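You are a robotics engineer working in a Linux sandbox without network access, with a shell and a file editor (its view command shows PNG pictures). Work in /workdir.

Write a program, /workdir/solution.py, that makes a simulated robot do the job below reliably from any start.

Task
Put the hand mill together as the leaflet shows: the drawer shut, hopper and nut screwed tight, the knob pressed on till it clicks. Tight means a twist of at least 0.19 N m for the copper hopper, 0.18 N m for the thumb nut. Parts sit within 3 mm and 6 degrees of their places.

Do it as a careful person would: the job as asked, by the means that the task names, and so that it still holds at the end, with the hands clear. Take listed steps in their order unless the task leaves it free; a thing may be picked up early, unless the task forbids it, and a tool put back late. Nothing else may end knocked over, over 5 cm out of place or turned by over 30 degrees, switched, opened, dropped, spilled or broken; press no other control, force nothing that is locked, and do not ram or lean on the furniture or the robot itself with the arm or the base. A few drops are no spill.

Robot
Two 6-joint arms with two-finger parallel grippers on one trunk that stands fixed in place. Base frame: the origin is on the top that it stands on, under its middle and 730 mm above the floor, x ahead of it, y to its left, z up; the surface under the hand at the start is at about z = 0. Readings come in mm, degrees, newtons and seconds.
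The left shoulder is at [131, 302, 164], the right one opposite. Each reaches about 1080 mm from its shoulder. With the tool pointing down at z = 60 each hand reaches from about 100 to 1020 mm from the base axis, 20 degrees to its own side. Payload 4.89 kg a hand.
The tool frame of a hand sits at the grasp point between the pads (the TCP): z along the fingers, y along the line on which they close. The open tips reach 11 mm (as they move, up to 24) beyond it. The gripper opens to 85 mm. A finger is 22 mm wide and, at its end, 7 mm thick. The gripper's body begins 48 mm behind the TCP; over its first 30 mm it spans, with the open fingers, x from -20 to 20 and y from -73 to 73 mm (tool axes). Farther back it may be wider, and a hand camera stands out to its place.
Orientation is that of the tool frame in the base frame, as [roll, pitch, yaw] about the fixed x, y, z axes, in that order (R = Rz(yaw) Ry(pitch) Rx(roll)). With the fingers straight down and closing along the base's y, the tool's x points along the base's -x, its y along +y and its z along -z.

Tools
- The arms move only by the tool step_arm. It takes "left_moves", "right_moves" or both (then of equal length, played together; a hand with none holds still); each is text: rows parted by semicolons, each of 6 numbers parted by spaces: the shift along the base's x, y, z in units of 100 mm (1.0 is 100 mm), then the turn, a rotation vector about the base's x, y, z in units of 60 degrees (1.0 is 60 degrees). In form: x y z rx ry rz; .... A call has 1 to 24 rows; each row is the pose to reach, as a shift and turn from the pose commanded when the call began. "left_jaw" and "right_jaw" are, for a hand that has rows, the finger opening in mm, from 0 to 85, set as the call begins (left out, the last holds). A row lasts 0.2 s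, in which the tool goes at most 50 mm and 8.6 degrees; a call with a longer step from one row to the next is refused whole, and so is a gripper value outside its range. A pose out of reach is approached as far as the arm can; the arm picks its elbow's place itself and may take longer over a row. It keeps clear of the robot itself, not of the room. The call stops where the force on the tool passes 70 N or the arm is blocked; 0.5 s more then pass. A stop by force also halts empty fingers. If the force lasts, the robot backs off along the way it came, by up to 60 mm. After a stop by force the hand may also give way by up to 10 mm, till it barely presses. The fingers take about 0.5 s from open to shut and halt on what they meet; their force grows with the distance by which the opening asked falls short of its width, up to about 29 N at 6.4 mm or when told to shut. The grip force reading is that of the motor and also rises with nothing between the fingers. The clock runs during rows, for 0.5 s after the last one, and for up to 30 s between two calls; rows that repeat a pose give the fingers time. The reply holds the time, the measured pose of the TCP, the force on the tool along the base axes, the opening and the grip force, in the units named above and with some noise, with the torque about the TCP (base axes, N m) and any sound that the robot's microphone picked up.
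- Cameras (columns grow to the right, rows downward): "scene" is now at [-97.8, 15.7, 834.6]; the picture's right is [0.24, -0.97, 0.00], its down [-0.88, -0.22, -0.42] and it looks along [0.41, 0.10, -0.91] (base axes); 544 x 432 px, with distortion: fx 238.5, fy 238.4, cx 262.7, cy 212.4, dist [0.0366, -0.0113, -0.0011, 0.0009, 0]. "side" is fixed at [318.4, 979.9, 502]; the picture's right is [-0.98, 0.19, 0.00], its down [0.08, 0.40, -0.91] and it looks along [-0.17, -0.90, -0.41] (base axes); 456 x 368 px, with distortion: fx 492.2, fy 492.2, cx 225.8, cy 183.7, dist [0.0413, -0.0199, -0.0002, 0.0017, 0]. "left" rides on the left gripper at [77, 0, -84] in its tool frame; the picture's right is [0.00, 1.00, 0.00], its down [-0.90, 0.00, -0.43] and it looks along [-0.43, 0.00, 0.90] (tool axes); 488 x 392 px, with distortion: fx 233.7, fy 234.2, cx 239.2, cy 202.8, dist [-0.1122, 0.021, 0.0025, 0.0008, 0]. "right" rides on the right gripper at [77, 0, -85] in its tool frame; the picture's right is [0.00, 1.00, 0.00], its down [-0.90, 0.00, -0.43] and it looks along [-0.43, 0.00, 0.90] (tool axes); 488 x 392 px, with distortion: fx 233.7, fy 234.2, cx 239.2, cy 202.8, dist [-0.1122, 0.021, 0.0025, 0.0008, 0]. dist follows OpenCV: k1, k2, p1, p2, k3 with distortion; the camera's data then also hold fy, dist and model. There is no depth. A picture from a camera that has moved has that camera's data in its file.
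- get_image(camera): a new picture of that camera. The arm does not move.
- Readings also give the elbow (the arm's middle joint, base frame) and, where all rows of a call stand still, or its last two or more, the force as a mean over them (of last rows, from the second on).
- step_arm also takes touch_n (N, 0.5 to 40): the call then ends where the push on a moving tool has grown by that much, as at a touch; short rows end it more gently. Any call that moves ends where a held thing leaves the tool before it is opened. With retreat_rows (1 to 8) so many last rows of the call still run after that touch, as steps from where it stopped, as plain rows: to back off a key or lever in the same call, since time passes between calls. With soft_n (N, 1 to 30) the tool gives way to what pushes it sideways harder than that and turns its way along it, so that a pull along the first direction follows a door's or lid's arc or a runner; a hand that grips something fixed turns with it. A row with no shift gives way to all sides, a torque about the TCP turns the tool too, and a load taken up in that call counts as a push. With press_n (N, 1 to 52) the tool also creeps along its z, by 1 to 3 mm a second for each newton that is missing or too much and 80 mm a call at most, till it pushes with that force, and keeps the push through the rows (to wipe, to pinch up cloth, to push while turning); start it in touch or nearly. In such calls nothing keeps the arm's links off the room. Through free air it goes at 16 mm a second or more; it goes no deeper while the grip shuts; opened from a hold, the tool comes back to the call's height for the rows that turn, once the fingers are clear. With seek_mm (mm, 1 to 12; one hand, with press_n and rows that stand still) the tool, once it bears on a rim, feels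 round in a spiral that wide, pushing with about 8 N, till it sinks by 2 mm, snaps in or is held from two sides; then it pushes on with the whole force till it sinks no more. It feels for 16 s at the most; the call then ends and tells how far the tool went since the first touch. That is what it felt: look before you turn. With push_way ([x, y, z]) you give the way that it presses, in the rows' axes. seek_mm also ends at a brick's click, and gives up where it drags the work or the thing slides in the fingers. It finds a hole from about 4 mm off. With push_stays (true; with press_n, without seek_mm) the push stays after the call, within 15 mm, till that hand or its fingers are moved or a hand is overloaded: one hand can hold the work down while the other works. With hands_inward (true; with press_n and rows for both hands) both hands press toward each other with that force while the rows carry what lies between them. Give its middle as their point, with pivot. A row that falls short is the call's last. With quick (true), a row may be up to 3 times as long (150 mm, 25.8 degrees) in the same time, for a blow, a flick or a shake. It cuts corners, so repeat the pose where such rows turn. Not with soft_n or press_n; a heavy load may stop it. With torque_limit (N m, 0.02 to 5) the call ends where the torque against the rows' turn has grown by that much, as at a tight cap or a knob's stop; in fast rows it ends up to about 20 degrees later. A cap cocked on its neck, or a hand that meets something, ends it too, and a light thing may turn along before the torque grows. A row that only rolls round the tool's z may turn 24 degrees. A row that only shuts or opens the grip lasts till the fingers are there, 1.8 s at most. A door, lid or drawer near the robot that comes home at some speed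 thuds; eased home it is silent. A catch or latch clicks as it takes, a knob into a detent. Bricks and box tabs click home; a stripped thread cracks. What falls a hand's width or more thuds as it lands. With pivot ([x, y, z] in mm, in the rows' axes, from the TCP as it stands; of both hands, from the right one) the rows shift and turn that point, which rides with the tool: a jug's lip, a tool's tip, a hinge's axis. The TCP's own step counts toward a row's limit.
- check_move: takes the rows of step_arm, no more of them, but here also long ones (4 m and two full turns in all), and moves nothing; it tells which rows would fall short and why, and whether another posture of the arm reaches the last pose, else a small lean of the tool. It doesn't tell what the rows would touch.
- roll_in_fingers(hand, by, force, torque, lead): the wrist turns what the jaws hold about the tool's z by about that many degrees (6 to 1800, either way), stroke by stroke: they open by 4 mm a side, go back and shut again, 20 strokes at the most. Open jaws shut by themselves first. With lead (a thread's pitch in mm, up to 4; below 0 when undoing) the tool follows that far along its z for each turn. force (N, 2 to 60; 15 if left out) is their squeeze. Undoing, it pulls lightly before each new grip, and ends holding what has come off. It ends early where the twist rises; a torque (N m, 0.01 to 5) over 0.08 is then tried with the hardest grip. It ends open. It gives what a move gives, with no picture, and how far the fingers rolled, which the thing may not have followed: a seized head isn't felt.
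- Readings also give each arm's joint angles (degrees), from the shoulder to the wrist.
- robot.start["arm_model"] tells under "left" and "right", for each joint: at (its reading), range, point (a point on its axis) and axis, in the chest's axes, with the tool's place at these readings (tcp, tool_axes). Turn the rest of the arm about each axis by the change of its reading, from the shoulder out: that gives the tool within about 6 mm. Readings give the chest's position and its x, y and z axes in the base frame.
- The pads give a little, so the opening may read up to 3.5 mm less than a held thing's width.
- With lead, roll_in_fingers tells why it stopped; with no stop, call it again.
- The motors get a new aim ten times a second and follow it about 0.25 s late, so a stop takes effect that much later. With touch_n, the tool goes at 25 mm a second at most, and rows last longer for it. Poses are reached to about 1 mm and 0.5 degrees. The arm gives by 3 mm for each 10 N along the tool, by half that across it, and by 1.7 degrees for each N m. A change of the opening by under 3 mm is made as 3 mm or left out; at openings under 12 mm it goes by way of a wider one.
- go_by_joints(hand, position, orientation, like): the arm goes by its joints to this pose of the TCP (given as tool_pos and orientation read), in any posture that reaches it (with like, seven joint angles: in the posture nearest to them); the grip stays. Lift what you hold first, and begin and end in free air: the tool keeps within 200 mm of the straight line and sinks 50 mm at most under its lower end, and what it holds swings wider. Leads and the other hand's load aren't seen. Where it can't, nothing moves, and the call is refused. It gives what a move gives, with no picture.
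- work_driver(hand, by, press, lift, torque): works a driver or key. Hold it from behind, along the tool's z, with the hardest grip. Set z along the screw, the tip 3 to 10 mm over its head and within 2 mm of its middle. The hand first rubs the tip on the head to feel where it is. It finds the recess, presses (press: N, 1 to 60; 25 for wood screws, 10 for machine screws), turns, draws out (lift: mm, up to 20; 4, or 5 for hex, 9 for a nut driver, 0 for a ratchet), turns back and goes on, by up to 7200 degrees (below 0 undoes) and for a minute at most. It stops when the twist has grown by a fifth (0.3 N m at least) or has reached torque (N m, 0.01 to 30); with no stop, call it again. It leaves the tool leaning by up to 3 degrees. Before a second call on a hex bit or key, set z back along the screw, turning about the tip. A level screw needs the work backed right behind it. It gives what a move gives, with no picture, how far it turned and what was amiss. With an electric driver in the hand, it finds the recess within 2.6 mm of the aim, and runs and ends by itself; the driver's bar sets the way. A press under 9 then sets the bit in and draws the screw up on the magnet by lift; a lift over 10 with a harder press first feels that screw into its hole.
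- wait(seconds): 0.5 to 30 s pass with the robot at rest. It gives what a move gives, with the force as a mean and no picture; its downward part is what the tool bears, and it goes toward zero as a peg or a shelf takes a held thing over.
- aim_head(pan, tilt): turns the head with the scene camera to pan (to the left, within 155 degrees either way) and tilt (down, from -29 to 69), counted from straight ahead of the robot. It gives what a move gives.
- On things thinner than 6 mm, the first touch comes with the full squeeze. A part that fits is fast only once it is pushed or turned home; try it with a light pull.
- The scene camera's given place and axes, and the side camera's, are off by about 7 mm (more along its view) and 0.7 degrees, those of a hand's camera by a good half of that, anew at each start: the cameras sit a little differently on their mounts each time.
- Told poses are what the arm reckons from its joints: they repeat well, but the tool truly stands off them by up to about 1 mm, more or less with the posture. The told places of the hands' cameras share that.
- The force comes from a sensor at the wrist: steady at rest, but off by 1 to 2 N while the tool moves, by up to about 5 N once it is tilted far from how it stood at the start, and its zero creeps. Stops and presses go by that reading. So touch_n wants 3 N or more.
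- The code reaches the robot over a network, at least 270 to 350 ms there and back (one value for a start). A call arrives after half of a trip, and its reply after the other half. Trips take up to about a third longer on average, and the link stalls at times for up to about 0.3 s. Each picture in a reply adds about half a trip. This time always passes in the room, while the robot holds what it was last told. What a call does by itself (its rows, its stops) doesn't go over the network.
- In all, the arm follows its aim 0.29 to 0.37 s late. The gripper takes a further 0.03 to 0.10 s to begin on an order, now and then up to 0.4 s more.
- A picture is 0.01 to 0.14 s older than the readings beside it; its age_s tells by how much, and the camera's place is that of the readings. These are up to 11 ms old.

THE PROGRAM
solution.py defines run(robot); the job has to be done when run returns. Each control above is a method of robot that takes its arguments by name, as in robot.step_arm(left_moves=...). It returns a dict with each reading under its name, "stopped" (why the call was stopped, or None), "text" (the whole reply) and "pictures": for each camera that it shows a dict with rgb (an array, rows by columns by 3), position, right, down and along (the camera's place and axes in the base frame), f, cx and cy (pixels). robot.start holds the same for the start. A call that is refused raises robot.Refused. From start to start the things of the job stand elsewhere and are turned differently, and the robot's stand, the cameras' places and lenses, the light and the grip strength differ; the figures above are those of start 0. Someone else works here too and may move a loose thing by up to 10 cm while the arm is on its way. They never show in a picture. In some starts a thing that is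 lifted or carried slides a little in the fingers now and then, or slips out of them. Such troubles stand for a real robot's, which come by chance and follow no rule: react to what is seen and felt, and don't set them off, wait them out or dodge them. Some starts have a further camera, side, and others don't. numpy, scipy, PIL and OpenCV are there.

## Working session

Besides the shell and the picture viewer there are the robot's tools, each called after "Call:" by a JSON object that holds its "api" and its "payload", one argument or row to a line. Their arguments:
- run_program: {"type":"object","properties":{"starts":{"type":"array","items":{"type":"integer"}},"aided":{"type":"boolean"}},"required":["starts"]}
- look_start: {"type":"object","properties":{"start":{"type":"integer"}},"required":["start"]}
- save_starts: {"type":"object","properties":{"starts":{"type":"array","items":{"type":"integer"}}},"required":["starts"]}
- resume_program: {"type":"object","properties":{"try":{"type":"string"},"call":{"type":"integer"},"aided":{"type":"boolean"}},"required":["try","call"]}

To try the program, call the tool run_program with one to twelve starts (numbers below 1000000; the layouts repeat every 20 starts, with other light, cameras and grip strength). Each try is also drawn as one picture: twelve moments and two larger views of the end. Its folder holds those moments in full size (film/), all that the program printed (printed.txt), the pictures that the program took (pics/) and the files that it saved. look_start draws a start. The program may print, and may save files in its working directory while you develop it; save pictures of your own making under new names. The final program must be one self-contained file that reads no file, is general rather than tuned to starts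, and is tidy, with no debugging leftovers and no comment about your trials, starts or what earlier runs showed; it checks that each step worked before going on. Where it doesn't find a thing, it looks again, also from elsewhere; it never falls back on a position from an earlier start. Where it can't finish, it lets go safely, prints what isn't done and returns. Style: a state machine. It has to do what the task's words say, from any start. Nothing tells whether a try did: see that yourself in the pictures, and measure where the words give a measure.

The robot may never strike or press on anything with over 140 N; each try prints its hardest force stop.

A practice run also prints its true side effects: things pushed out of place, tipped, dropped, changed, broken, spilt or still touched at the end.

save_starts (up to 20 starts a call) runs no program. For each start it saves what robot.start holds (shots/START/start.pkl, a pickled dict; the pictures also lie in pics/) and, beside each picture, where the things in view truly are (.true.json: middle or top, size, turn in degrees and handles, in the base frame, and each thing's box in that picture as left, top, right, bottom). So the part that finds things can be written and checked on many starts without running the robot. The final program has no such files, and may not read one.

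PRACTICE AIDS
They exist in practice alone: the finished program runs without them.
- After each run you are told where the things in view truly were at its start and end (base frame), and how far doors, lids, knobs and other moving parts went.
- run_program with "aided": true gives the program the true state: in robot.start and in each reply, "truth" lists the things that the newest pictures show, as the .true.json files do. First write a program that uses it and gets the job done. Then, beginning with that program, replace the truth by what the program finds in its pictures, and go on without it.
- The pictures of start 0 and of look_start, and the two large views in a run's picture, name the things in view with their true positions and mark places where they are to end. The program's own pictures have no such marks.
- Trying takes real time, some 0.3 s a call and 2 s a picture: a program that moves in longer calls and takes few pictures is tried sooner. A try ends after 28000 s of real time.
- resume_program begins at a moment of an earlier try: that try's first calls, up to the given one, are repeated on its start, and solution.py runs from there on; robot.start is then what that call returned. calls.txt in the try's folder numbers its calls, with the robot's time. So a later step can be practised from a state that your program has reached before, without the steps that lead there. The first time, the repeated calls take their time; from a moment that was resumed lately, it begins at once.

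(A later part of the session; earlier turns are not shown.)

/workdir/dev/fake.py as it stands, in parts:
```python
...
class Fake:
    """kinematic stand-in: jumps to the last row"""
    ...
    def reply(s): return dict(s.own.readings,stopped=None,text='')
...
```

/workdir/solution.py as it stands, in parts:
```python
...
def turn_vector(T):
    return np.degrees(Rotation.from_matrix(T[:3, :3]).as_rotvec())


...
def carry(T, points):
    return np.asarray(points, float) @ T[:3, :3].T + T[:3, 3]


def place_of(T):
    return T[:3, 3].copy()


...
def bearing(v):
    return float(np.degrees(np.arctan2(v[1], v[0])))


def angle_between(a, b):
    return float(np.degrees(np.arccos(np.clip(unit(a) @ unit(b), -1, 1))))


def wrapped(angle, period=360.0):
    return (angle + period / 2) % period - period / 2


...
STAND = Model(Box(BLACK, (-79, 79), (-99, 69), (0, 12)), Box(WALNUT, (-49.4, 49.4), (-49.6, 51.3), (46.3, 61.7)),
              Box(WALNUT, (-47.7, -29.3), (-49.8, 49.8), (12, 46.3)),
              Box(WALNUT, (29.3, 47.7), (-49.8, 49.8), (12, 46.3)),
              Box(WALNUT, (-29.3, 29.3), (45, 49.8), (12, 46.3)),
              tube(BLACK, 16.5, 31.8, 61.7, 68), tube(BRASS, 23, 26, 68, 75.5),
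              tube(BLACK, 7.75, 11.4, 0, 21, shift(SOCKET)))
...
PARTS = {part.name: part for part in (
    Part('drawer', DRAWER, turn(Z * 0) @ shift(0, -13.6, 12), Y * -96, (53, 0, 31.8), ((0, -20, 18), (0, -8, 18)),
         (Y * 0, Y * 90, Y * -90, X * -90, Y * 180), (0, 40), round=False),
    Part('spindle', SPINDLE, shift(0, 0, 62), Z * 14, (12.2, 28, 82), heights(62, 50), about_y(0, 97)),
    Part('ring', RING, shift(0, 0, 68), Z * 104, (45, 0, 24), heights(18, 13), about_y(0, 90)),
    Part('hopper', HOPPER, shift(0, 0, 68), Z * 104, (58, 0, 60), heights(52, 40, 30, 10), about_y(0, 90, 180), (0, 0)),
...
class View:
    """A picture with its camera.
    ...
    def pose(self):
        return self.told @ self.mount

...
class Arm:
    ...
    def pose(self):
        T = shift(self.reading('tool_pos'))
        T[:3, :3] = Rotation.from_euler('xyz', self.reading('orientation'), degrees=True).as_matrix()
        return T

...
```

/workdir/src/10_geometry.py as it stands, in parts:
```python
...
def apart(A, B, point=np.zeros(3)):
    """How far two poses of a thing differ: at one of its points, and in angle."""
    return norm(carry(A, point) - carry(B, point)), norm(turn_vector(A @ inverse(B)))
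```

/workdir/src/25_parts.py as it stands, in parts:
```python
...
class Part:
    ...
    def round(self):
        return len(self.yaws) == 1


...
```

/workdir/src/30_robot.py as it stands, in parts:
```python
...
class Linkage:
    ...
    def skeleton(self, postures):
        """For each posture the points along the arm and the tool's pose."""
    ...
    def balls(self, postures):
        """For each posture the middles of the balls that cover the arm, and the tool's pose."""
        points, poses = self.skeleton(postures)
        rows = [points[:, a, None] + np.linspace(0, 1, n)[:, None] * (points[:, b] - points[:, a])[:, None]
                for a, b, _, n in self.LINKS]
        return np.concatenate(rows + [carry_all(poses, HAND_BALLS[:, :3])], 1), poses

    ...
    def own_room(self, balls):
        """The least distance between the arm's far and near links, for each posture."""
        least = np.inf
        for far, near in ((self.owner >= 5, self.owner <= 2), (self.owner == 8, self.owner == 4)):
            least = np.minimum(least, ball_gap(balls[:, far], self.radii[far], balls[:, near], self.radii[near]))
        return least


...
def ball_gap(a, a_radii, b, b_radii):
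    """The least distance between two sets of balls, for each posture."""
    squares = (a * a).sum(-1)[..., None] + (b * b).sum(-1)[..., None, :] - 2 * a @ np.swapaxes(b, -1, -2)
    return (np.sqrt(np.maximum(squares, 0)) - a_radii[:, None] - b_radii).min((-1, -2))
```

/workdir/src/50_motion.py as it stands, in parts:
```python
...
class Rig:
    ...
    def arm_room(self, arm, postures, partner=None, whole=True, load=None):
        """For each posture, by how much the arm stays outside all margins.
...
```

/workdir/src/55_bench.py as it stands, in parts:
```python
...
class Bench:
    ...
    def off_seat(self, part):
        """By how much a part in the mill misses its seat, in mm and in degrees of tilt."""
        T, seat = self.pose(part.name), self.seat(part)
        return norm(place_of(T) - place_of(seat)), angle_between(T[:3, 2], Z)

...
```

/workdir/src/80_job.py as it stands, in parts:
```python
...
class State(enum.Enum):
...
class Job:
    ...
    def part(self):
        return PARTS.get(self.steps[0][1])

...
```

```bash
cd /workdir; cat src/80_*; cat dev/dry.py dev/fake.py dev/build.py dev/load.py dev/t22.py dev/t16.py
```

```text
# ======================================================================================
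# The job, as a state machine. Each state does one step, checks it and names the next state.
# ======================================================================================

class State(enum.Enum):
    SURVEY = 'find everything'
    CHOOSE = 'choose the next step'
    FIND = 'find the {}'
    TAKE = 'take the {}'
    SET = 'set the {} down'
    CHECK = 'put the {} in'
    SHUT = 'shut the {}'
    SCREW = 'screw the {} tight'
    TIGHTEN = 'screw the {} tight on the held crank'
    AIM = 'turn the {} to its place'
    PRESS = 'press the {} on till it clicks'
    INSPECT = 'look the mill over'
    RECOVER = 'get clear after a hitch'
    LEAVE = 'take the hands away'
    END = 'end'


class Job:
    TORQUES = {'hopper': 0.26, 'nut': 0.25}   # N m, well over what counts as tight
    AFTER = {'drawer': [(State.SHUT, 'drawer')], 'hopper': [(State.SCREW, 'hopper')],
             'nut': [(State.TIGHTEN, 'nut'), (State.AIM, 'crank')], 'knob': [(State.PRESS, 'knob')]}
    PATIENCE = 14   # tries for one step

    def __init__(self, robot):
        self.rig = Rig(robot)
        self.bench = Bench(self.rig)
        self.planner = Planner(self.bench)
        self.hands = Hands(self.bench, self.planner)
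        self.steps = [(State.SURVEY, None)] + [step for name in PARTS for step in self.steps_of(name)]
        self.steps.append((State.INSPECT, None))
        self.tries = 0
        self.taking = None
        self.sounds = 0   # how many sounds had been heard when the present part was set down

    def steps_of(self, name):
        return [(State.CHECK, name)] + self.AFTER.get(name, [])

    @property
    def part(self):
        return PARTS.get(self.steps[0][1])

    def run(self, state=State.CHOOSE):
        while state is not State.END:
            try:
                state = getattr(self, state.name.lower())()
            except Hitch as hitch:
                print(f'Hitch: {hitch}')
                state = {State.RECOVER: State.CHOOSE, State.LEAVE: State.END}.get(state, State.RECOVER)
        for state, name in self.steps:
            print('Not done: ' + state.value.format(name))

    def done(self):
        state, name = self.steps.pop(0)
        print('Done: ' + state.value.format(name))
        self.tries = 0
        return State.CHOOSE

    # ---- States ----

    def choose(self):
        self.tries += 1
        if not self.steps or self.tries > self.PATIENCE:
            return State.LEAVE
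        if any(arm.load for arm in self.rig.arms):
            return State.RECOVER
        if self.part is None or self.part.name in self.bench.seated:
            return self.steps[0][0]
        return State.TAKE if all(name in self.rig.things for name in PARTS) else State.FIND

    def survey(self):
        self.bench.survey()
        return self.done()

    def find(self):
        """Parts that were last near the mill are looked for in it first."""
        bench, lost = self.bench, [part for part in PARTS.values() if part.name not in self.rig.things]
        for part in lost:
            if norm(bench.last_seen[part] - place_of(bench.seat(part))) < 130 and part is self.part:
                if self.see_in_mill(part, 2):
                    return State.CHOOSE
        bench.find(lost)
        return State.CHOOSE

    def take(self):
        bench = self.bench
        self.taking = self.planner.next_move(self.part, self.favourite_spin())
        if self.taking is None:
            bench.study(self.part)
            raise Hitch(f'no hand can take the {self.part.name}')
        arm, part = self.taking.arm, self.taking.load.part
        T = bench.pose(part.name)
        plain = T[2, 2] > 0.99 and not part.blind and bench.ground.bears_flat(part, T)
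        if not plain and part.name not in bench.seated and (part, arm) not in bench.studied:
            bench.study(part, arm)
            return State.CHOOSE
        return State.SET if self.hands.take(self.taking) else State.CHOOSE

    def set(self):
        self.sounds = len(self.rig.heard)
        if self.taking.aside:
            self.hands.set_aside(self.taking.arm, self.taking.aside)
            return State.CHOOSE
        self.hands.set_in(self.taking.arm, self.favourite_spin())
        return State.CHECK

    def check(self):
        part = self.part
        if not self.see_in_mill(part):
            raise Hitch(f'the {part.name} is not in the mill')
        off, tilt = self.bench.off_seat(part)
        if off > norm(part.entry[0]) + (12 if part.name == 'drawer' else 3.5) or tilt > (12 if part.name == 'crank' else 5):
            print(f'The {part.name} sits {off:.0f} mm off its seat and is set in anew.')
            return State.TAKE if self.tries < self.PATIENCE else State.LEAVE
        return self.done() if self.steps[0][0] is State.CHECK else State.CHOOSE

    def shut(self):
        self.hands.push_drawer(force=min(4 + 4 * self.tries, 30))
        return self.done() if self.sits_home(self.part) else State.CHOOSE

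    def screw(self):
        tight = self.hands.screw(self.part, 16, 2, self.TORQUES['hopper'])
        return self.done() if self.sits_home(self.part) and tight else State.CHOOSE

    def tighten(self):
        if not self.planner.holding(self.bench.crank_turn()):
            direction = self.planner.direction_to_hold()
            if direction is None:
                raise Hitch('no hand can hold the crank')
            self.hands.turn_crank(direction)
            return State.CHOOSE
        tight = self.hands.tighten_nut(self.TORQUES['nut'])
        return self.done() if self.sits_home(self.part) and tight else State.CHOOSE

    def aim(self):
        if not self.see_in_mill(self.part):
            raise Hitch('the crank is not in the mill')
        if abs(self.bench.crank_turn()) < 1.5:
            return self.done()
        self.hands.turn_crank(0)
        return State.CHOOSE

    def press(self):
        clicked = self.hands.clicked(self.sounds) or self.hands.press_knob()
        return self.done() if self.sits_home(self.part) and clicked else State.CHOOSE

    def inspect(self):
        """Look at the mill from all sides; steps whose result has not held are done again."""
        bench, again = self.bench, []
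        arm = self.rig.nearer_first(bench.middle('stand'))[0]
        front = bearing(bench.pose('stand')[:3, 1])
        views = bench.look_around(bench.middle('stand') + 50 * Z, 260, sides=[(front + yaw, -25) for yaw in (0, 90, 200)])
        bench.refit_mill(arm, views)
        for name in ('drawer', 'hopper', 'lid', 'crank', 'nut', 'knob', 'brush'):
            if not bench.sight_in_mill(PARTS[name], views) or bench.off_seat(PARTS[name])[0] > 3:
                print(f'The {name} does not sit as it should.')
                again += self.steps_of(name) if name in ('drawer', 'knob', 'brush') else []
        if abs(bench.crank_turn()) > 3.5:
            again.append((State.AIM, 'crank'))
        self.steps[1:1] = again
        return self.done()

    def recover(self):
        """Put down what is held, bring both hands into free air, and doubt where the present part is."""
        for arm in self.rig.arms:
            self.hands.withdraw(arm)
            if arm.load:
                part = arm.load.part
                self.hands.set_aside(arm, self.planner.free_goals(part, part.rests[:2], place_of(arm.pose)))
        for part in PARTS.values():
            if self.taking and part is self.taking.load.part and part.name not in self.rig.things:
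                self.bench.last_seen[part] = place_of(self.taking.arm.pose)
        if self.part and self.steps[0][0] is State.CHECK:
            self.bench.forget(self.part)
        return State.CHOOSE

    def leave(self):
        for arm in self.rig.arms:
            if arm.load:
                self.hands.feel(arm, shift(0, 0, -arm.pose[2, 3]) @ arm.pose, -Z)
                self.hands.let_go(arm)
            self.hands.withdraw(arm)
        for arm in self.rig.arms:
            self.rig.travel(arm, arm.home)
        return State.END

    # ---- Helpers ----

    def favourite_spin(self):
        """The crank is set on such that it can be held while the nut is screwed."""
        return self.planner.direction_to_hold() if self.part.name == 'crank' else None

    def see_in_mill(self, part, looks=2):
        """Note how a part sits in the mill: from where the hand is, else from round about. Else forget it."""
        bench = self.bench
        place = carry(bench.pose(part.name) if part.name in bench.seated else bench.seat(part), part.model.middle)
        arm = min(self.rig.arms, key=lambda arm: norm(place_of(arm.pose) - place))
        views = [arm.look()] if norm(place_of(arm.pose) - place) < 220 else []
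        for _ in range(looks):
            if views and bench.refit_mill(arm, views) and bench.sight_in_mill(part, views):
                return True
            views = bench.look_around(place, 220, [arm, self.rig.other(arm)])
        bench.forget(part)
        return False

    def sits_home(self, part):
        return self.see_in_mill(part) and self.bench.off_seat(part)[0] < 2.0


def run(robot):
    Job(robot).run()
from fake import *
SC={}
for f in sorted(glob.glob('/workdir/dev/scenes*.pkl')): SC.update(pickle.load(open(f,'rb')))
def scene(s):
    job=Job(Fake(9)); rig,b=job.rig,job.bench; d=SC[s]
    for a in rig.arms: put(a,a.home)
    rig.things.update(board=(BOARD,d['board']),stand=(STAND,d['stand']))
    for k,T in enumerate(d['leaflets']): rig.things[f'leaflet {k}']=(EASEL,T)
    x,y,_=place_of(d['board']); rig.bounds[:,1],rig.bounds[1,0]=(y-640,y+690),x+365
    b.map_ground()
    for n,p in PARTS.items(): b.note(p,d[n])
    return job
def lean(T): return round(angle_between(T[:3,2],-Z)*(1 if T[2,0]>0 else -1))
def dry(s):
    job=scene(s); rig,b,pl,h=job.rig,job.bench,job.planner,job.hands; row=[]
    def begin(plan,gap,*parts):
        st=plan(None); row.append('[%s]'%(st and st.arm.name[0])); raise Hitch('x')
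    h.begin=begin
    def attempt(f,*a):
        try: f(*a)
        except Hitch: pass
    for n,p in PARTS.items():
        t0=time.time(); fav=pl.direction_to_hold() if n=='crank' else None
        if n=='crank': row.append('dir %s'%(fav and round(wrapped(fav+bearing(b.pose('stand')[:3,0])))))
        for k in range(5):
            tk=pl.next_move(p,fav)
            if tk is None: row.append(n+' FAILED'); b.note(p,b.seat(p),seated=True); break
            q=tk.load.part; b.forget(q)
            goal,clear=pl.placing(tk.arm,tk.load,tk.aside or pl.seat_goals(q,fav))
            b.note(q,goal.path[0] if tk.aside else b.seat(q,goal.spin),seated=not tk.aside)
            row.append('%s%s %s %d>%d'%(q.name[:3],'(aside)' if tk.aside else '',tk.arm.name[0],lean(tk.pose),lean(goal.path[0]@inverse(tk.load.hold))))
            if not tk.aside: break
        if n=='drawer': b.note(p,b.entry(p)[0],seated=True); attempt(h.push_drawer,8); b.note(p,b.seat(p),seated=True)
        if n=='hopper': attempt(h.screw,p,16,2,.26)
        if n=='nut':
            attempt(h.tighten_nut,.25); attempt(h.turn_crank,0); b.note(PARTS['crank'],b.seat(PARTS['crank']),seated=True)
        if n=='knob': attempt(h.press_knob)
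        if time.time()-t0>6: row[-1]+=' t%.0f'%(time.time()-t0)
    print(s,'|'.join(row),flush=True)
if __name__=='__main__':
    t0=time.time(); print({n:len(grips(p)) for n,p in PARTS.items()},'t%.0f'%(time.time()-t0))
    for s in sys.argv[1:] or SC: dry(s)
from load import *
exec(open('/workdir/dev/aid.py').read()); exec(open('/workdir/dev/const9.py').read())
class Fake:
    """kinematic stand-in: jumps to the last row"""
    class Refused(Exception): pass
    def __init__(s,n):
        s.start=pickle.load(open(f'/workdir/shots/{n}/start.pkl','rb'))
        T={}
        for f in glob.glob(f'/workdir/shots/{n}/pics/*.true.json'):
            d=json.load(open(f))
            for t in (d if isinstance(d,list) else d['things']): T[t['name']]=t
        T.setdefault('blue board',dict(name='blue board',centre=T['hand mill stand']['centre'],yaw=-90))
        s.start['truth']=list(T.values())
        s.own=Rig(s); s.rows=0
    def reply(s): return dict(s.own.readings,stopped=None,text='')
    def step_arm(s,**k):
        for arm in s.own.arms:
            m=k.get(arm.name+'_moves')
            if m:
                s.rows+=m.count(';')+1
                r=np.array(m.split(';')[-1].split(),float); T=turn(r[3:]*60)@arm.pose; T[:3,3]=place_of(arm.pose)+r[:3]*100
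                put(arm,T,k.get(arm.name+'_jaw',arm.gap))
        return s.reply()
    def get_image(s,camera): return dict(s.reply(),pictures=s.start['pictures'])
def put(arm,T,gap=85):
    q=arm.linkage.posture(T); r=arm.rig.readings; h=arm.name
    r[h+'_tool_pos']=place_of(T); r[h+'_orientation']=Rotation.from_matrix(T[:3,:3]).as_euler('xyz',degrees=True); r[h+'_joint angles']=np.insert(q,2,0); r[h+'_finger_gap']=gap
# build.py [extra files]: src/*.py (+ extras) -> solution.py
import glob,sys
parts=[open(f).read().strip('\n') for f in sorted(glob.glob('/workdir/src/*.py'))+sys.argv[1:]]
open('/workdir/solution.py','w').write('\n\n\n'.join(parts)+'\n')
import glob,sys,pickle,time,json
sys.path.insert(0,'/workdir/dev')
from mont import mont
for _f in sorted(glob.glob('/workdir/src/*.py')):
    exec(compile(open(_f).read(),_f,'exec'))
np.set_printoptions(precision=2,suppress=True,linewidth=160)
def overlay(view,items,c=None,rad=None,size=480,flip=True,blockers=()):
    img=np.uint8(np.clip(view.rgb[...,::-1],0,255))
    if c is None: c=carry(items[0][1],items[0][0].middle)
    if rad is None: rad=items[0][0].radius*1.15
    uv=view.project(np.array(c,float)); r=rad*view.focal[0]/norm(c-view.eye); s=size/(2*r)
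    sg=-1 if flip else 1
    M=np.array([[sg*s,0,size/2-sg*s*uv[0]],[0,sg*s,size/2-sg*s*uv[1]]])
    out=cv2.warpAffine(img,M,(size,size),flags=cv2.INTER_CUBIC)
    for m,T in items:
        t=Trace(view,m,T,blockers)
        for p,w in zip(view.project(carry(T,t.points))@M[:,:2].T+M[:,2],t.weight):
            cv2.circle(out,tuple(np.int32(np.round(p*8))),9,(0,255,0) if w>0.9 else (255,255,0) if w>0.4 else (255,0,255),-1,cv2.LINE_AA,3)
    return out
def true_pose(t,model):
    return shift(t['centre'])@turn(Z*t['yaw'])@shift(-model.middle)
# store fitted scenes for planner dry runs
from t16 import *
out={}
for s in sys.argv[2:]:
    rig,views,truth,known,ground=setup(s); st=store[s]
    S=Search(ground,known+[(BOARD,st['board'])]); S.add_views(views); F=S.find(list(PARTS.values()))
    out[s[4:]]=dict(board=st['board'],stand=st['stand'],leaflets=st['leaflets'],**{p.name:f.pose for p,f in F.items()})
pickle.dump(out,open(sys.argv[1],'wb'))
from data import *
store=pickle.load(open('store.pkl','rb'))
NAMES={'drawer':'spice drawer','spindle':'cone spindle','ring':'grinding ring','hopper':'copper hopper','lid':'hopper lid','collar':'setting collar','crank':'mill crank','nut':'thumb nut','knob':'crank knob','brush':'mill brush'}
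def bbox_mid(m,T): return carry(T,m.middle)
def setup(s):
    rig,views,truth=dataset(s); st=store[s]
    for a,m in zip(rig.arms,st['mounts']): a.mount[:]=m
    known=[(STAND,st['stand'])]+[(EASEL,T) for T in st['leaflets']]+[(POLE,np.eye(4))]
    c=place_of(st['board'])
    ground=Ground(c[:2]-(400,560),c[:2]+(260,560),[(BOARD,st['board']),(STAND,st['stand'])]+[(LEAFLET,T) for T in st['leaflets']])
    return rig,views,truth,known,ground
if __name__=='__main__':
  for s in sys.argv[1:] or SETS:
    rig,views,truth,known,ground=setup(s); t0=time.time()
    S=Search(views,ground,known); print(s,'t%.1f'%(time.time()-t0))
    row=[]
    for n,part in PARTS.items():
        sp=S.spots(part.model,8); c=np.array(truth[NAMES[n]]['centre'])
        d=[norm((p-c)[:2]) for p,e in sp]; k=int(np.argmin(d))
        row.append('%s #%d d%.0f e%.2f/%.2f'%(n,k,d[k],sp[k][1],sp[k+1 if k==0 and len(sp)>1 else 0][1]))
    print('   ',' | '.join(row),'t%.1f'%(time.time()-t0))
```

```bash
cd /workdir; cat > dev/spy.py <<'EOF'
# ---- development wrapper (not part of the final program) ----
import pickle as _pk, time as _tm, traceback as _tb, os as _os
NAMES={'drawer':'spice drawer','spindle':'cone spindle','ring':'grinding ring','hopper':'copper hopper','lid':'hopper lid','collar':'setting collar','crank':'mill crank','nut':'thumb nut','knob':'crank knob','brush':'mill brush','stand':'hand mill stand'}
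_G=globals()
class Spy:
    def __init__(s,robot):
        s.robot,s.Refused,s.start=robot,robot.Refused,robot.start; s.n=0; s.t=0; s.truth={}; s.views=0; s.saved=set(); s.take(robot.start); s.dir=_os.getcwd()
    def take(s,o):
        s.t=o.get('time_s',s.t)
        for t in o.get('truth') or []: s.truth[t['name']]=dict(t,n=s.n)
    def __getattr__(s,name):
        f=getattr(s.robot,name)
        def g(**k):
            s.n+=1; o=f(**k); s.take(o)
            extra=[l for l in o['text'].splitlines() if l.startswith('heard') or 'left the tool' in l or 'reach' in l]
            if name=='roll_in_fingers' or 'seek_mm' in k: extra=[l for l in o['text'].splitlines() if not l.startswith(('left_','right_','time','chest','head'))]
            if o['stopped'] or extra:
                h=k.get('hand') or ('left' if 'left_moves' in k else 'right')
                print(f"      #{s.n} {name} {h} {({a:b for a,b in k.items() if 'moves' not in a and a!='hand'})} at {o[h+'_tool_pos']} F {o[h+'_force']}: {str(o['stopped'])[:70]} | {' / '.join(extra)[:300]}")
            return o
        return g
SPY=None
def _r(v,d=1): return np.round(np.array(v,float),d).tolist()
def terr(name,T,model=None):
    t=SPY and SPY.truth.get(NAMES.get(name))
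    if not t: return ''
    model=model or (STAND if name=='stand' else PARTS[name].model)
    s=f" err {_r(carry(T,model.middle)-t['centre'])} tilt {angle_between(T[:3,2],Z):.0f}/{t.get('tilt',0)}"
    if name in('stand','drawer','crank'): s+=f" yaw {wrapped(bearing(T[:3,0])-t['yaw']):.1f}"
    return s+(f" (old {SPY.n-t['n']})" if SPY.n!=t['n'] else '')
class _P(_pk.Pickler):
    def persistent_id(s,o):
        if o is SPY: return ('r',)
        if isinstance(o,Part): return ('p',o.name)
        if isinstance(o,State): return ('s',o.name)
        if isinstance(o,View):
            if o.key not in SPY.saved and o.key[0]==SPY.dir:
                SPY.saved.add(o.key); _P(open(f'view_{o.key[1]}.pkl','wb')).dump((o.picture,o.arm,o.screens))
            return ('v',o.key)
        if isinstance(o,Model) and hasattr(o,'gapw'): return ('h',o.gapw)
        if isinstance(o,(type,Model)):
            for k,v in _G.items():
                if v is o: return ('g',k)
class _U(_pk.Unpickler):
    def persistent_load(s,p):
        if p[0]=='r': return SPY
        if p[0]=='p': return PARTS[p[1]]
        if p[0]=='s': return State[p[1]]
        if p[0]=='h': return gripper(p[1])
        if p[0]=='g': return _G[p[1]]
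        if p[1] not in _VIEWS:
            picture,arm,screens=_U(open(f'{p[1][0]}/view_{p[1][1]}.pkl','rb')).load()
            v=_VIEWS[p[1]]=View(picture,None,screens); v.key,v.arm,v.picture=p[1],arm,picture
        return _VIEWS[p[1]]
_VIEWS={}
def load_state(path):
    job=_U(open(path,'rb')).load()
    for v in _VIEWS.values(): v.mount=job.rig.arms[v.arm=='right'].mount
    return job
def load_view(job,folder,n):
    v=_U(open('/dev/null','rb')).persistent_load(('v',(folder,n))); v.mount=job.rig.arms[v.arm=='right'].mount; return v
_gripper=gripper
def gripper(gap):
    m=_gripper(gap); m.gapw=gap; return m
def wrap(cls,name,after=None,before=None):
    f=getattr(cls,name)
    def g(s,*a,**k):
        if before: before(s,*a,**k)
        r=f(s,*a,**k)
        if after: after(r,s,*a,**k)
        return r
    setattr(cls,name,g)
def _looked(v,arm):
    p=arm.rig.reply['pictures'][arm.name]; v.picture={k:p[k] for k in p}; v.arm=arm.name; v.key=(SPY.dir,SPY.n); _P(open('/dev/null','wb')).dump(v)
_judged=judged; LAST=[]
def judged(model,T,views,*a,**k):
    r=_judged(model,T,views,*a,**k); LAST.append(r.score); return r
def sc():
    s=' sc '+' '.join('%.2f'%v for v in LAST[-3:]); LAST.clear(); return s
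def _lean(T): return round(angle_between(T[:3,2],-Z)*(1 if T[2,0]>0 else -1))
def install():
    wrap(Arm,'look',_looked)
    wrap(Bench,'note',lambda r,s,part,T,views=(),seated=False: print(f"    #{SPY.n} note {part.name} {_r(carry(T,part.model.middle))}{' seated off %.1f'%s.off_seat(part)[0] if seated else ''}{terr(part.name,T) if views else ''}{sc() if views else ''}"))
    wrap(Bench,'refit',lambda r,s,part,v: print(f"    #{SPY.n} refit {part.name} {r}{terr(part.name,s.pose(part.name)) if r else ''}{sc()}"))
    wrap(Bench,'refit_load',lambda r,s,arm,v: print(f"    #{SPY.n} load {arm.load.part.name} moved {_r(apart(arm.load.hold,s._h,arm.load.part.model.middle))}{terr(arm.load.part.name,arm.pose@arm.load.hold)}{sc()}"),lambda s,arm,v: setattr(s,'_h',arm.load.hold))
    wrap(Bench,'refit_mill',lambda r,s,arm,v: print(f"    #{SPY.n} mill {arm.name} {r} {_r(place_of(s.pose('stand'))[:2])} {bearing(s.pose('stand')[:3,0]):.1f}{terr('stand',s.pose('stand'))}{sc()}"))
    wrap(Bench,'calibrate',lambda r,s,arm,v: print(f"    #{SPY.n} calib {arm.name} {_r(place_of(arm.mount))} {_r(turn_vector(arm.mount))}{terr('stand',s.pose('stand'))}{sc()}"))
    wrap(Bench,'find_board_and_stand',lambda r,s: print(f"    #{SPY.n} board {_r(place_of(s.pose('board')))}{terr('stand',s.pose('stand'))}",_r(LAST,2)))
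    wrap(Bench,'find_leaflets',lambda r,s,v: print(f"    leaflets",[k for k in s.rig.things if 'leaf' in k],_r(LAST[-6:],2)))
    wrap(Bench,'sight_in_mill',lambda r,s,part,v: r or print(f"    #{SPY.n} NOT in mill {part.name}{sc()}"))
    wrap(Search,'find',lambda r,s,parts: print('    search',{p.name:round(float(x.score),2) for p,x in r.items()}))
    wrap(Planner,'next_move',lambda r,s,*a: print('    plan',r and (r.load.part.name,r.arm.name,'lean',_lean(r.pose),'open',r.opening,'aside' if r.aside else '')))
    wrap(Hands,'bring',lambda r,s,arm,g: print('    bring spin',r.spin,'lean',_lean(arm.pose),'gap',arm.gap))
    wrap(Hands,'feel',lambda r,s,*a,**k: print(f'    #{SPY.n} feel short {r:.1f}'))
    wrap(Hands,'take',lambda r,s,t: print(f'    #{SPY.n} take {r} gap {t.arm.gap}'))
    for st in State:
        if st not in (State.END,):
            def before(s,st=st):
                if st is State.CHOOSE: _P(open(f'state_{SPY.n}.pkl','wb')).dump(s)
                else: print(f"[{st.name} {s.steps[0][1] if s.steps else ''}] #{SPY.n} t {SPY.t:.0f} cpu {_tm.process_time():.0f}")
                if STOP(s): raise SystemExit
            wrap(Job,st.name.lower(),None,before)
RESUME=None
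STOP=lambda job: False
def run(robot):
    global SPY
    SPY=Spy(robot); install()
    if RESUME:
        job=load_state(RESUME); job.rig.readings.update(robot.start); SPY.n=int(RESUME.split('_')[-1][:-4]); job.tries=0
    else: job=Job(SPY)
    try: job.run()
    except SystemExit: pass
    except Exception: print(_tb.format_exc()); _P(open(f'state_crash.pkl','wb')).dump(job)
    print(f'END #{SPY.n} t {SPY.t:.0f} cpu {_tm.process_time():.0f}')
EOF
python3 dev/build.py dev/spy.py; python3 -c "
import importlib.util,sys
spec=importlib.util.spec_from_file_location('solution','solution.py'); m=importlib.util.module_from_spec(spec); sys.modules['solution']=m; spec.loader.exec_module(m); print('ok')"
```

```text
ok
```

Call:
{"api": "run_program", "payload": {
  "starts": [9],
  "aided": true
}}

```text
start 9: the program ran to its end; ended at 237 s after 114 calls; force stops 0; side effects: none; picture: runs/035_start9/film.png
truly, at the start (base frame, mm): hand mill stand middle [300.0, 50.0, 50.0], turned -90.0 degrees; spice drawer middle [252.0, 200.0, 30.0], turned -90.0 degrees; cone spindle middle [238.0, 336.0, 67.0], turned -23.0 degrees; grinding ring middle [385.0, 334.0, 24.0], turned 123.0 degrees; hopper lid middle [359.0, -137.0, 21.0], turned -24.0 degrees; setting collar middle [187.0, -239.0, 17.0], turned -16.0 degrees; mill crank middle [295.0, -123.0, 23.0], turned -90.0 degrees; mill brush middle [240.0, -218.0, 51.0], turned -90.0 degrees; copper hopper middle [380.0, 200.0, 42.0], turned -90.0 degrees; thumb nut middle [272.0, -259.0, 21.0], turned 142.0 degrees; crank knob middle [173.0, -61.0, 28.0], turned -4.0 degrees; lunch jar leaflet middle [577.0, 270.0, 133.0], turned -90.0 degrees; hand mill leaflet middle [557.0, -235.0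, 133.0], turned -92.0 degrees; blue board middle [300.0, 50.0, 6.0], turned -90.0 degrees
truly, at the end (base frame, mm): hand mill stand middle [300.0, 50.0, 50.0], turned -90.0 degrees; spice drawer middle [252.0, 200.0, 30.0], turned -90.0 degrees; cone spindle middle [238.0, 336.0, 67.0], turned -23.0 degrees; grinding ring middle [385.0, 334.0, 24.0], turned 123.0 degrees; hopper lid middle [359.0, -137.0, 21.0], turned -24.0 degrees; setting collar middle [187.0, -239.0, 17.0], turned -16.0 degrees; mill crank middle [295.0, -123.0, 23.0], turned -90.0 degrees; mill brush middle [240.0, -218.0, 51.0], turned -90.0 degrees; copper hopper middle [380.0, 200.0, 42.0], turned -90.0 degrees; thumb nut middle [272.0, -259.0, 21.0], turned 142.0 degrees; crank knob middle [173.0, -61.0, 28.0], turned -4.0 degrees; lunch jar leaflet middle [577.0, 270.0, 133.0], turned -90.0 degrees; hand mill leaflet middle [557.0, -235.0, 133.0], turned -92.0 degrees
short by 10.0 mm and 8.0 degrees)
Hitch: the left arm was stopped on its way: out of reach
[RECOVER None] #96 t 199 cpu 31
[SURVEY None] #96 t 199 cpu 31
    #100 board [296.1, 59.5, -0.0] err [-1.0, 5.6, -0.3] tilt 0/0 yaw 0.1 [0.55, 0.55, 0.55, 0.65, 0.65, 0.65, 0.54, 0.54, 0.54, 0.66, 0.66, 0.66, 0.53, 0.54, 0.54, 0.65, 0.65, 0.65, 0.53, 0.53, 0.53, 0.66, 0.66, 0.65, 0.53, 0.53, 0.53, 0.63, 0.63, 0.63, 0.55, 0.55, 0.55, 0.65, 0.65, 0.65, 0.54, 0.54, 0.54, 0.65, 0.65, 0.65, 0.55, 0.55, 0.55, 0.65, 0.65, 0.65, 0.54, 0.54, 0.54, 0.65, 0.65, 0.65, 0.52, 0.52, 0.52, 0.66, 0.66, 0.66, 0.52, 0.52, 0.52, 0.65, 0.65, 0.65, 0.55, 0.55, 0.55, 0.66, 0.66, 0.66, 0.52, 0.52, 0.52, 0.64, 0.64, 0.64]
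      #104 step_arm left {} at [252.9, 405.1, 233.1] F [0.7, 0.8, 1.2]: None | left hand out of reach, approached as far as the arm can: row 13 (row 13: the arm would meet the robot's body; short by 10.0 mm and 8.0 degrees)
Hitch: the left arm was stopped on its way: out of reach
[RECOVER None] #104 t 216 cpu 34
[SURVEY None] #104 t 216 cpu 34
    #108 board [295.9, 58.8, -0.0] err [-1.1, 5.5, -0.3] tilt 0/0 yaw 0.1 [0.55, 0.55, 0.55, 0.65, 0.65, 0.65, 0.54, 0.54, 0.54, 0.66, 0.66, 0.66, 0.53, 0.54, 0.54, 0.65, 0.65, 0.65, 0.53, 0.53, 0.53, 0.66, 0.66, 0.65, 0.53, 0.53, 0.53, 0.63, 0.63, 0.63, 0.55, 0.55, 0.55, 0.65, 0.65, 0.65, 0.54, 0.54, 0.54, 0.65, 0.65, 0.65, 0.55, 0.55, 0.55, 0.65, 0.65, 0.65, 0.54, 0.54, 0.54, 0.65, 0.65, 0.65, 0.52, 0.52, 0.52, 0.66, 0.66, 0.66, 0.52, 0.52, 0.52, 0.65, 0.65, 0.65, 0.55, 0.55, 0.55, 0.66, 0.66, 0.66, 0.52, 0.52, 0.52, 0.64, 0.64, 0.64, 0.54, 0.54, 0.54, 0.64, 0.64, 0.64]
      #112 step_arm left {} at [250.3, 404.0, 231.8] F [0.9, 0.9, 0.4]: None | left hand out of reach, approached as far as the arm can: row 13 (row 13: the arm would meet the robot's body; short by 8.0 mm and 6.0 degrees)
Hitch: the left arm was stopped on its way: out of reach
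[RECOVER None] #112 t 233 cpu 36
[LEAVE None] #112 t 233 cpu 36
Not done: find everything
Not done: put the drawer in
Not done: shut the drawer
Not done: put the spindle in
Not done: put the ring in
Not done: put the hopper in
Not done: screw the hopper tight
Not done: put the lid in
Not done: put the collar in
Not done: put the crank in
Not done: put the nut in
Not done: screw the nut tight on the held crank
Not done: turn the crank to its place
Not done: put the knob in
Not done: press the knob on till it clicks
Not done: put the brush in
Not done: look the mill over
END #114 t 237 cpu 36
```

```bash
cd /workdir; head -c 1500 runs/035_start9/printed.txt; echo; head -12 runs/035_start9/calls.txt | cut -c1-300; ls runs/035_start9 | head -30; ls dev
```

```text
[SURVEY None] #0 t 0 cpu 0
    #4 board [295.7, 59.1, 0.0] err [-0.7, 5.3, -0.2] tilt 0/0 yaw 0.3 [0.55, 0.55, 0.55, 0.65, 0.65, 0.65]
      #8 step_arm left {} at [251.7, 405.0, 233.2] F [0.8, 0.2, -0.3]: None | left hand out of reach, approached as far as the arm can: row 13 (row 13: the arm would meet the robot's body; short by 10.0 mm and 8.0 degrees)
Hitch: the left arm was stopped on its way: out of reach
[RECOVER None] #8 t 16 cpu 3
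[SURVEY None] #8 t 16 cpu 3
    #12 board [295.8, 59.2, -0.0] err [-0.8, 5.3, -0.3] tilt 0/0 yaw 0.2 [0.55, 0.55, 0.55, 0.65, 0.65, 0.65, 0.54, 0.54, 0.54, 0.66, 0.66, 0.66]
      #16 step_arm left {} at [252.2, 404.7, 232.8] F [-0.1, 0.6, 0.2]: None | left hand out of reach, approached as far as the arm can: row 13 (row 13: the arm would meet the robot's body; short by 9.0 mm and 8.0 degrees)
Hitch: the left arm was stopped on its way: out of reach
[RECOVER None] #16 t 33 cpu 6
[SURVEY None] #16 t 33 cpu 6
    #20 board [296.4, 59.8, -0.0] err [-0.5, 5.6, -0.3] tilt 0/0 yaw 0.3 [0.55, 0.55, 0.55, 0.65, 0.65, 0.65, 0.54, 0.54, 0.54, 0.66, 0.66, 0.66, 0.53, 0.54, 0.54, 0.65, 0.65, 0.65]
      #24 step_arm left {} at [252.0, 405.6, 232.6] F [0.2, 0.8, 0.0]: None | left hand out of reach, approached as far as the arm can: row 13 (row 13: the arm would meet the robot's body; short by 9.0 mm and 7.0 degrees)
Hitch: the left arm was stopped on its way: out of reach
[RECOVER None] #24 t 50 cpu 8
[SURVEY None] #24 t 50 cpu 8
    #28 board [295.8, 5
1 2.4 s step_arm
2 4.7 s step_arm
3 5.0 s get_image
4 5.5 s get_image
5 9.9 s step_arm
6 12.2 s step_arm
7 12.5 s get_image
8 16.2 s step_arm
9 19.5 s step_arm
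10 21.3 s step_arm
11 21.6 s get_image
12 22.1 s get_image
calls.txt
film
film.png
pics
printed.txt
solution.py
state_0.pkl
state_104.pkl
state_112.pkl
state_16.pkl
state_24.pkl
state_32.pkl
state_40.pkl
state_48.pkl
state_56.pkl
state_64.pkl
state_72.pkl
state_8.pkl
state_80.pkl
state_88.pkl
state_96.pkl
view_100.pkl
view_103.pkl
view_107.pkl
view_108.pkl
view_11.pkl
view_111.pkl
view_12.pkl
view_15.pkl
view_19.pkl
aid.py
ba.py
base.py
build.py
c1.pkl
c2.pkl
const9.py
data.py
dry.py
exp.py
fake.py
feat.pkl
geo.py
load.py
m9.pkl
m9_1.6.pkl
m9_1.pkl
mont.py
o1
o2
scenes1.pkl
scenes2.pkl
shapefit.py
spy.py
store.pkl
t1.py
t10.py
t11.py
t12.py
t13.py
t14.py
t15.py
t16.py
t17.py
t18.py
t19.py
t1b.py
t2.py
t20.py
t21.py
t22.py
t3.py
t4.py
t5.py
t6.py
t7.py
t8.py
t9.py
```

```bash
cd /workdir; cat > dev/st.py <<'EOF'
# offline access to pickled states:  from st import *; job=state(run,n)
from fake import *
exec(compile(open('/workdir/dev/spy.py').read(),'spy','exec'))
def folder(run): return glob.glob(f'/workdir/runs/{run:03d}_*')[0]
def state(run,n):
    global SPY
    SPY=Spy(Fake(9)); job=load_state(f'{folder(run)}/state_{n}.pkl'); SPY.robot.own=job.rig; return job
def view(job,run,n): return load_view(job,folder(run),n)
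EOF
cd dev; python3 - <<'EOF'
from st import *
job=state(35,8); a=job.rig.arms[0]; print(a.posture, a.pose); L=a.linkage
b,_=L.balls(a.posture); print(L.own_room(b), job.rig.arm_room(a,a.posture))
b=b[0]
for o1 in range(9):
    print(o1,[round(float(ball_gap(b[L.owner==o1][None],L.radii[L.owner==o1],b[L.owner==o2][None],L.radii[L.owner==o2])[0])) for o2 in range(9)])
print(L.skeleton(a.posture)[0])
print(L.limits)
EOF
```

```text
[-39.5 -54.9 135.1  80.1  90.1  35.2] [[ -0.27  -0.96  -0.   251.7 ]
 [ -0.96   0.27   0.   405.  ]
 [ -0.     0.    -1.   233.2 ]
 [  0.     0.     0.     1.  ]]
[55.22] [13.35]
0 [-144, -72, 26, 333, 245, 259, 282, 218, 104]
1 [-72, -120, -112, 308, 198, 211, 211, 150, 55]
2 [26, -112, -104, -109, 37, 183, 183, 158, 66]
3 [333, 308, -109, -114, -99, 293, 293, 387, 344]
4 [245, 198, 37, -99, -84, -84, 43, 78, 118]
5 [259, 211, 183, 293, -84, -84, -84, 16, 74]
6 [282, 211, 183, 293, 43, -84, -84, -84, 38]
7 [218, 150, 158, 387, 78, 16, -84, -84, -62]
8 [104, 55, 66, 344, 118, 74, 38, -62, -88]
[[[  60.    419.9    20.  ]
  [  60.    419.9   104.  ]
  [  60.    419.9   164.  ]
  [ 147.76  313.44  164.  ]
  [-120.55   92.26  408.38]
  [-203.86  193.33  408.38]
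  [  94.17  439.    475.1 ]
  [ 174.98  340.97  475.1 ]
  [ 252.1   404.55  474.92]
  [ 251.86  404.57  374.97]]]
[[-170.  170.]
 [ -95.  112.]
 [   2.  164.]
 [ -66.  273.]
 [-170.  170.]
 [-175.  175.]]
```

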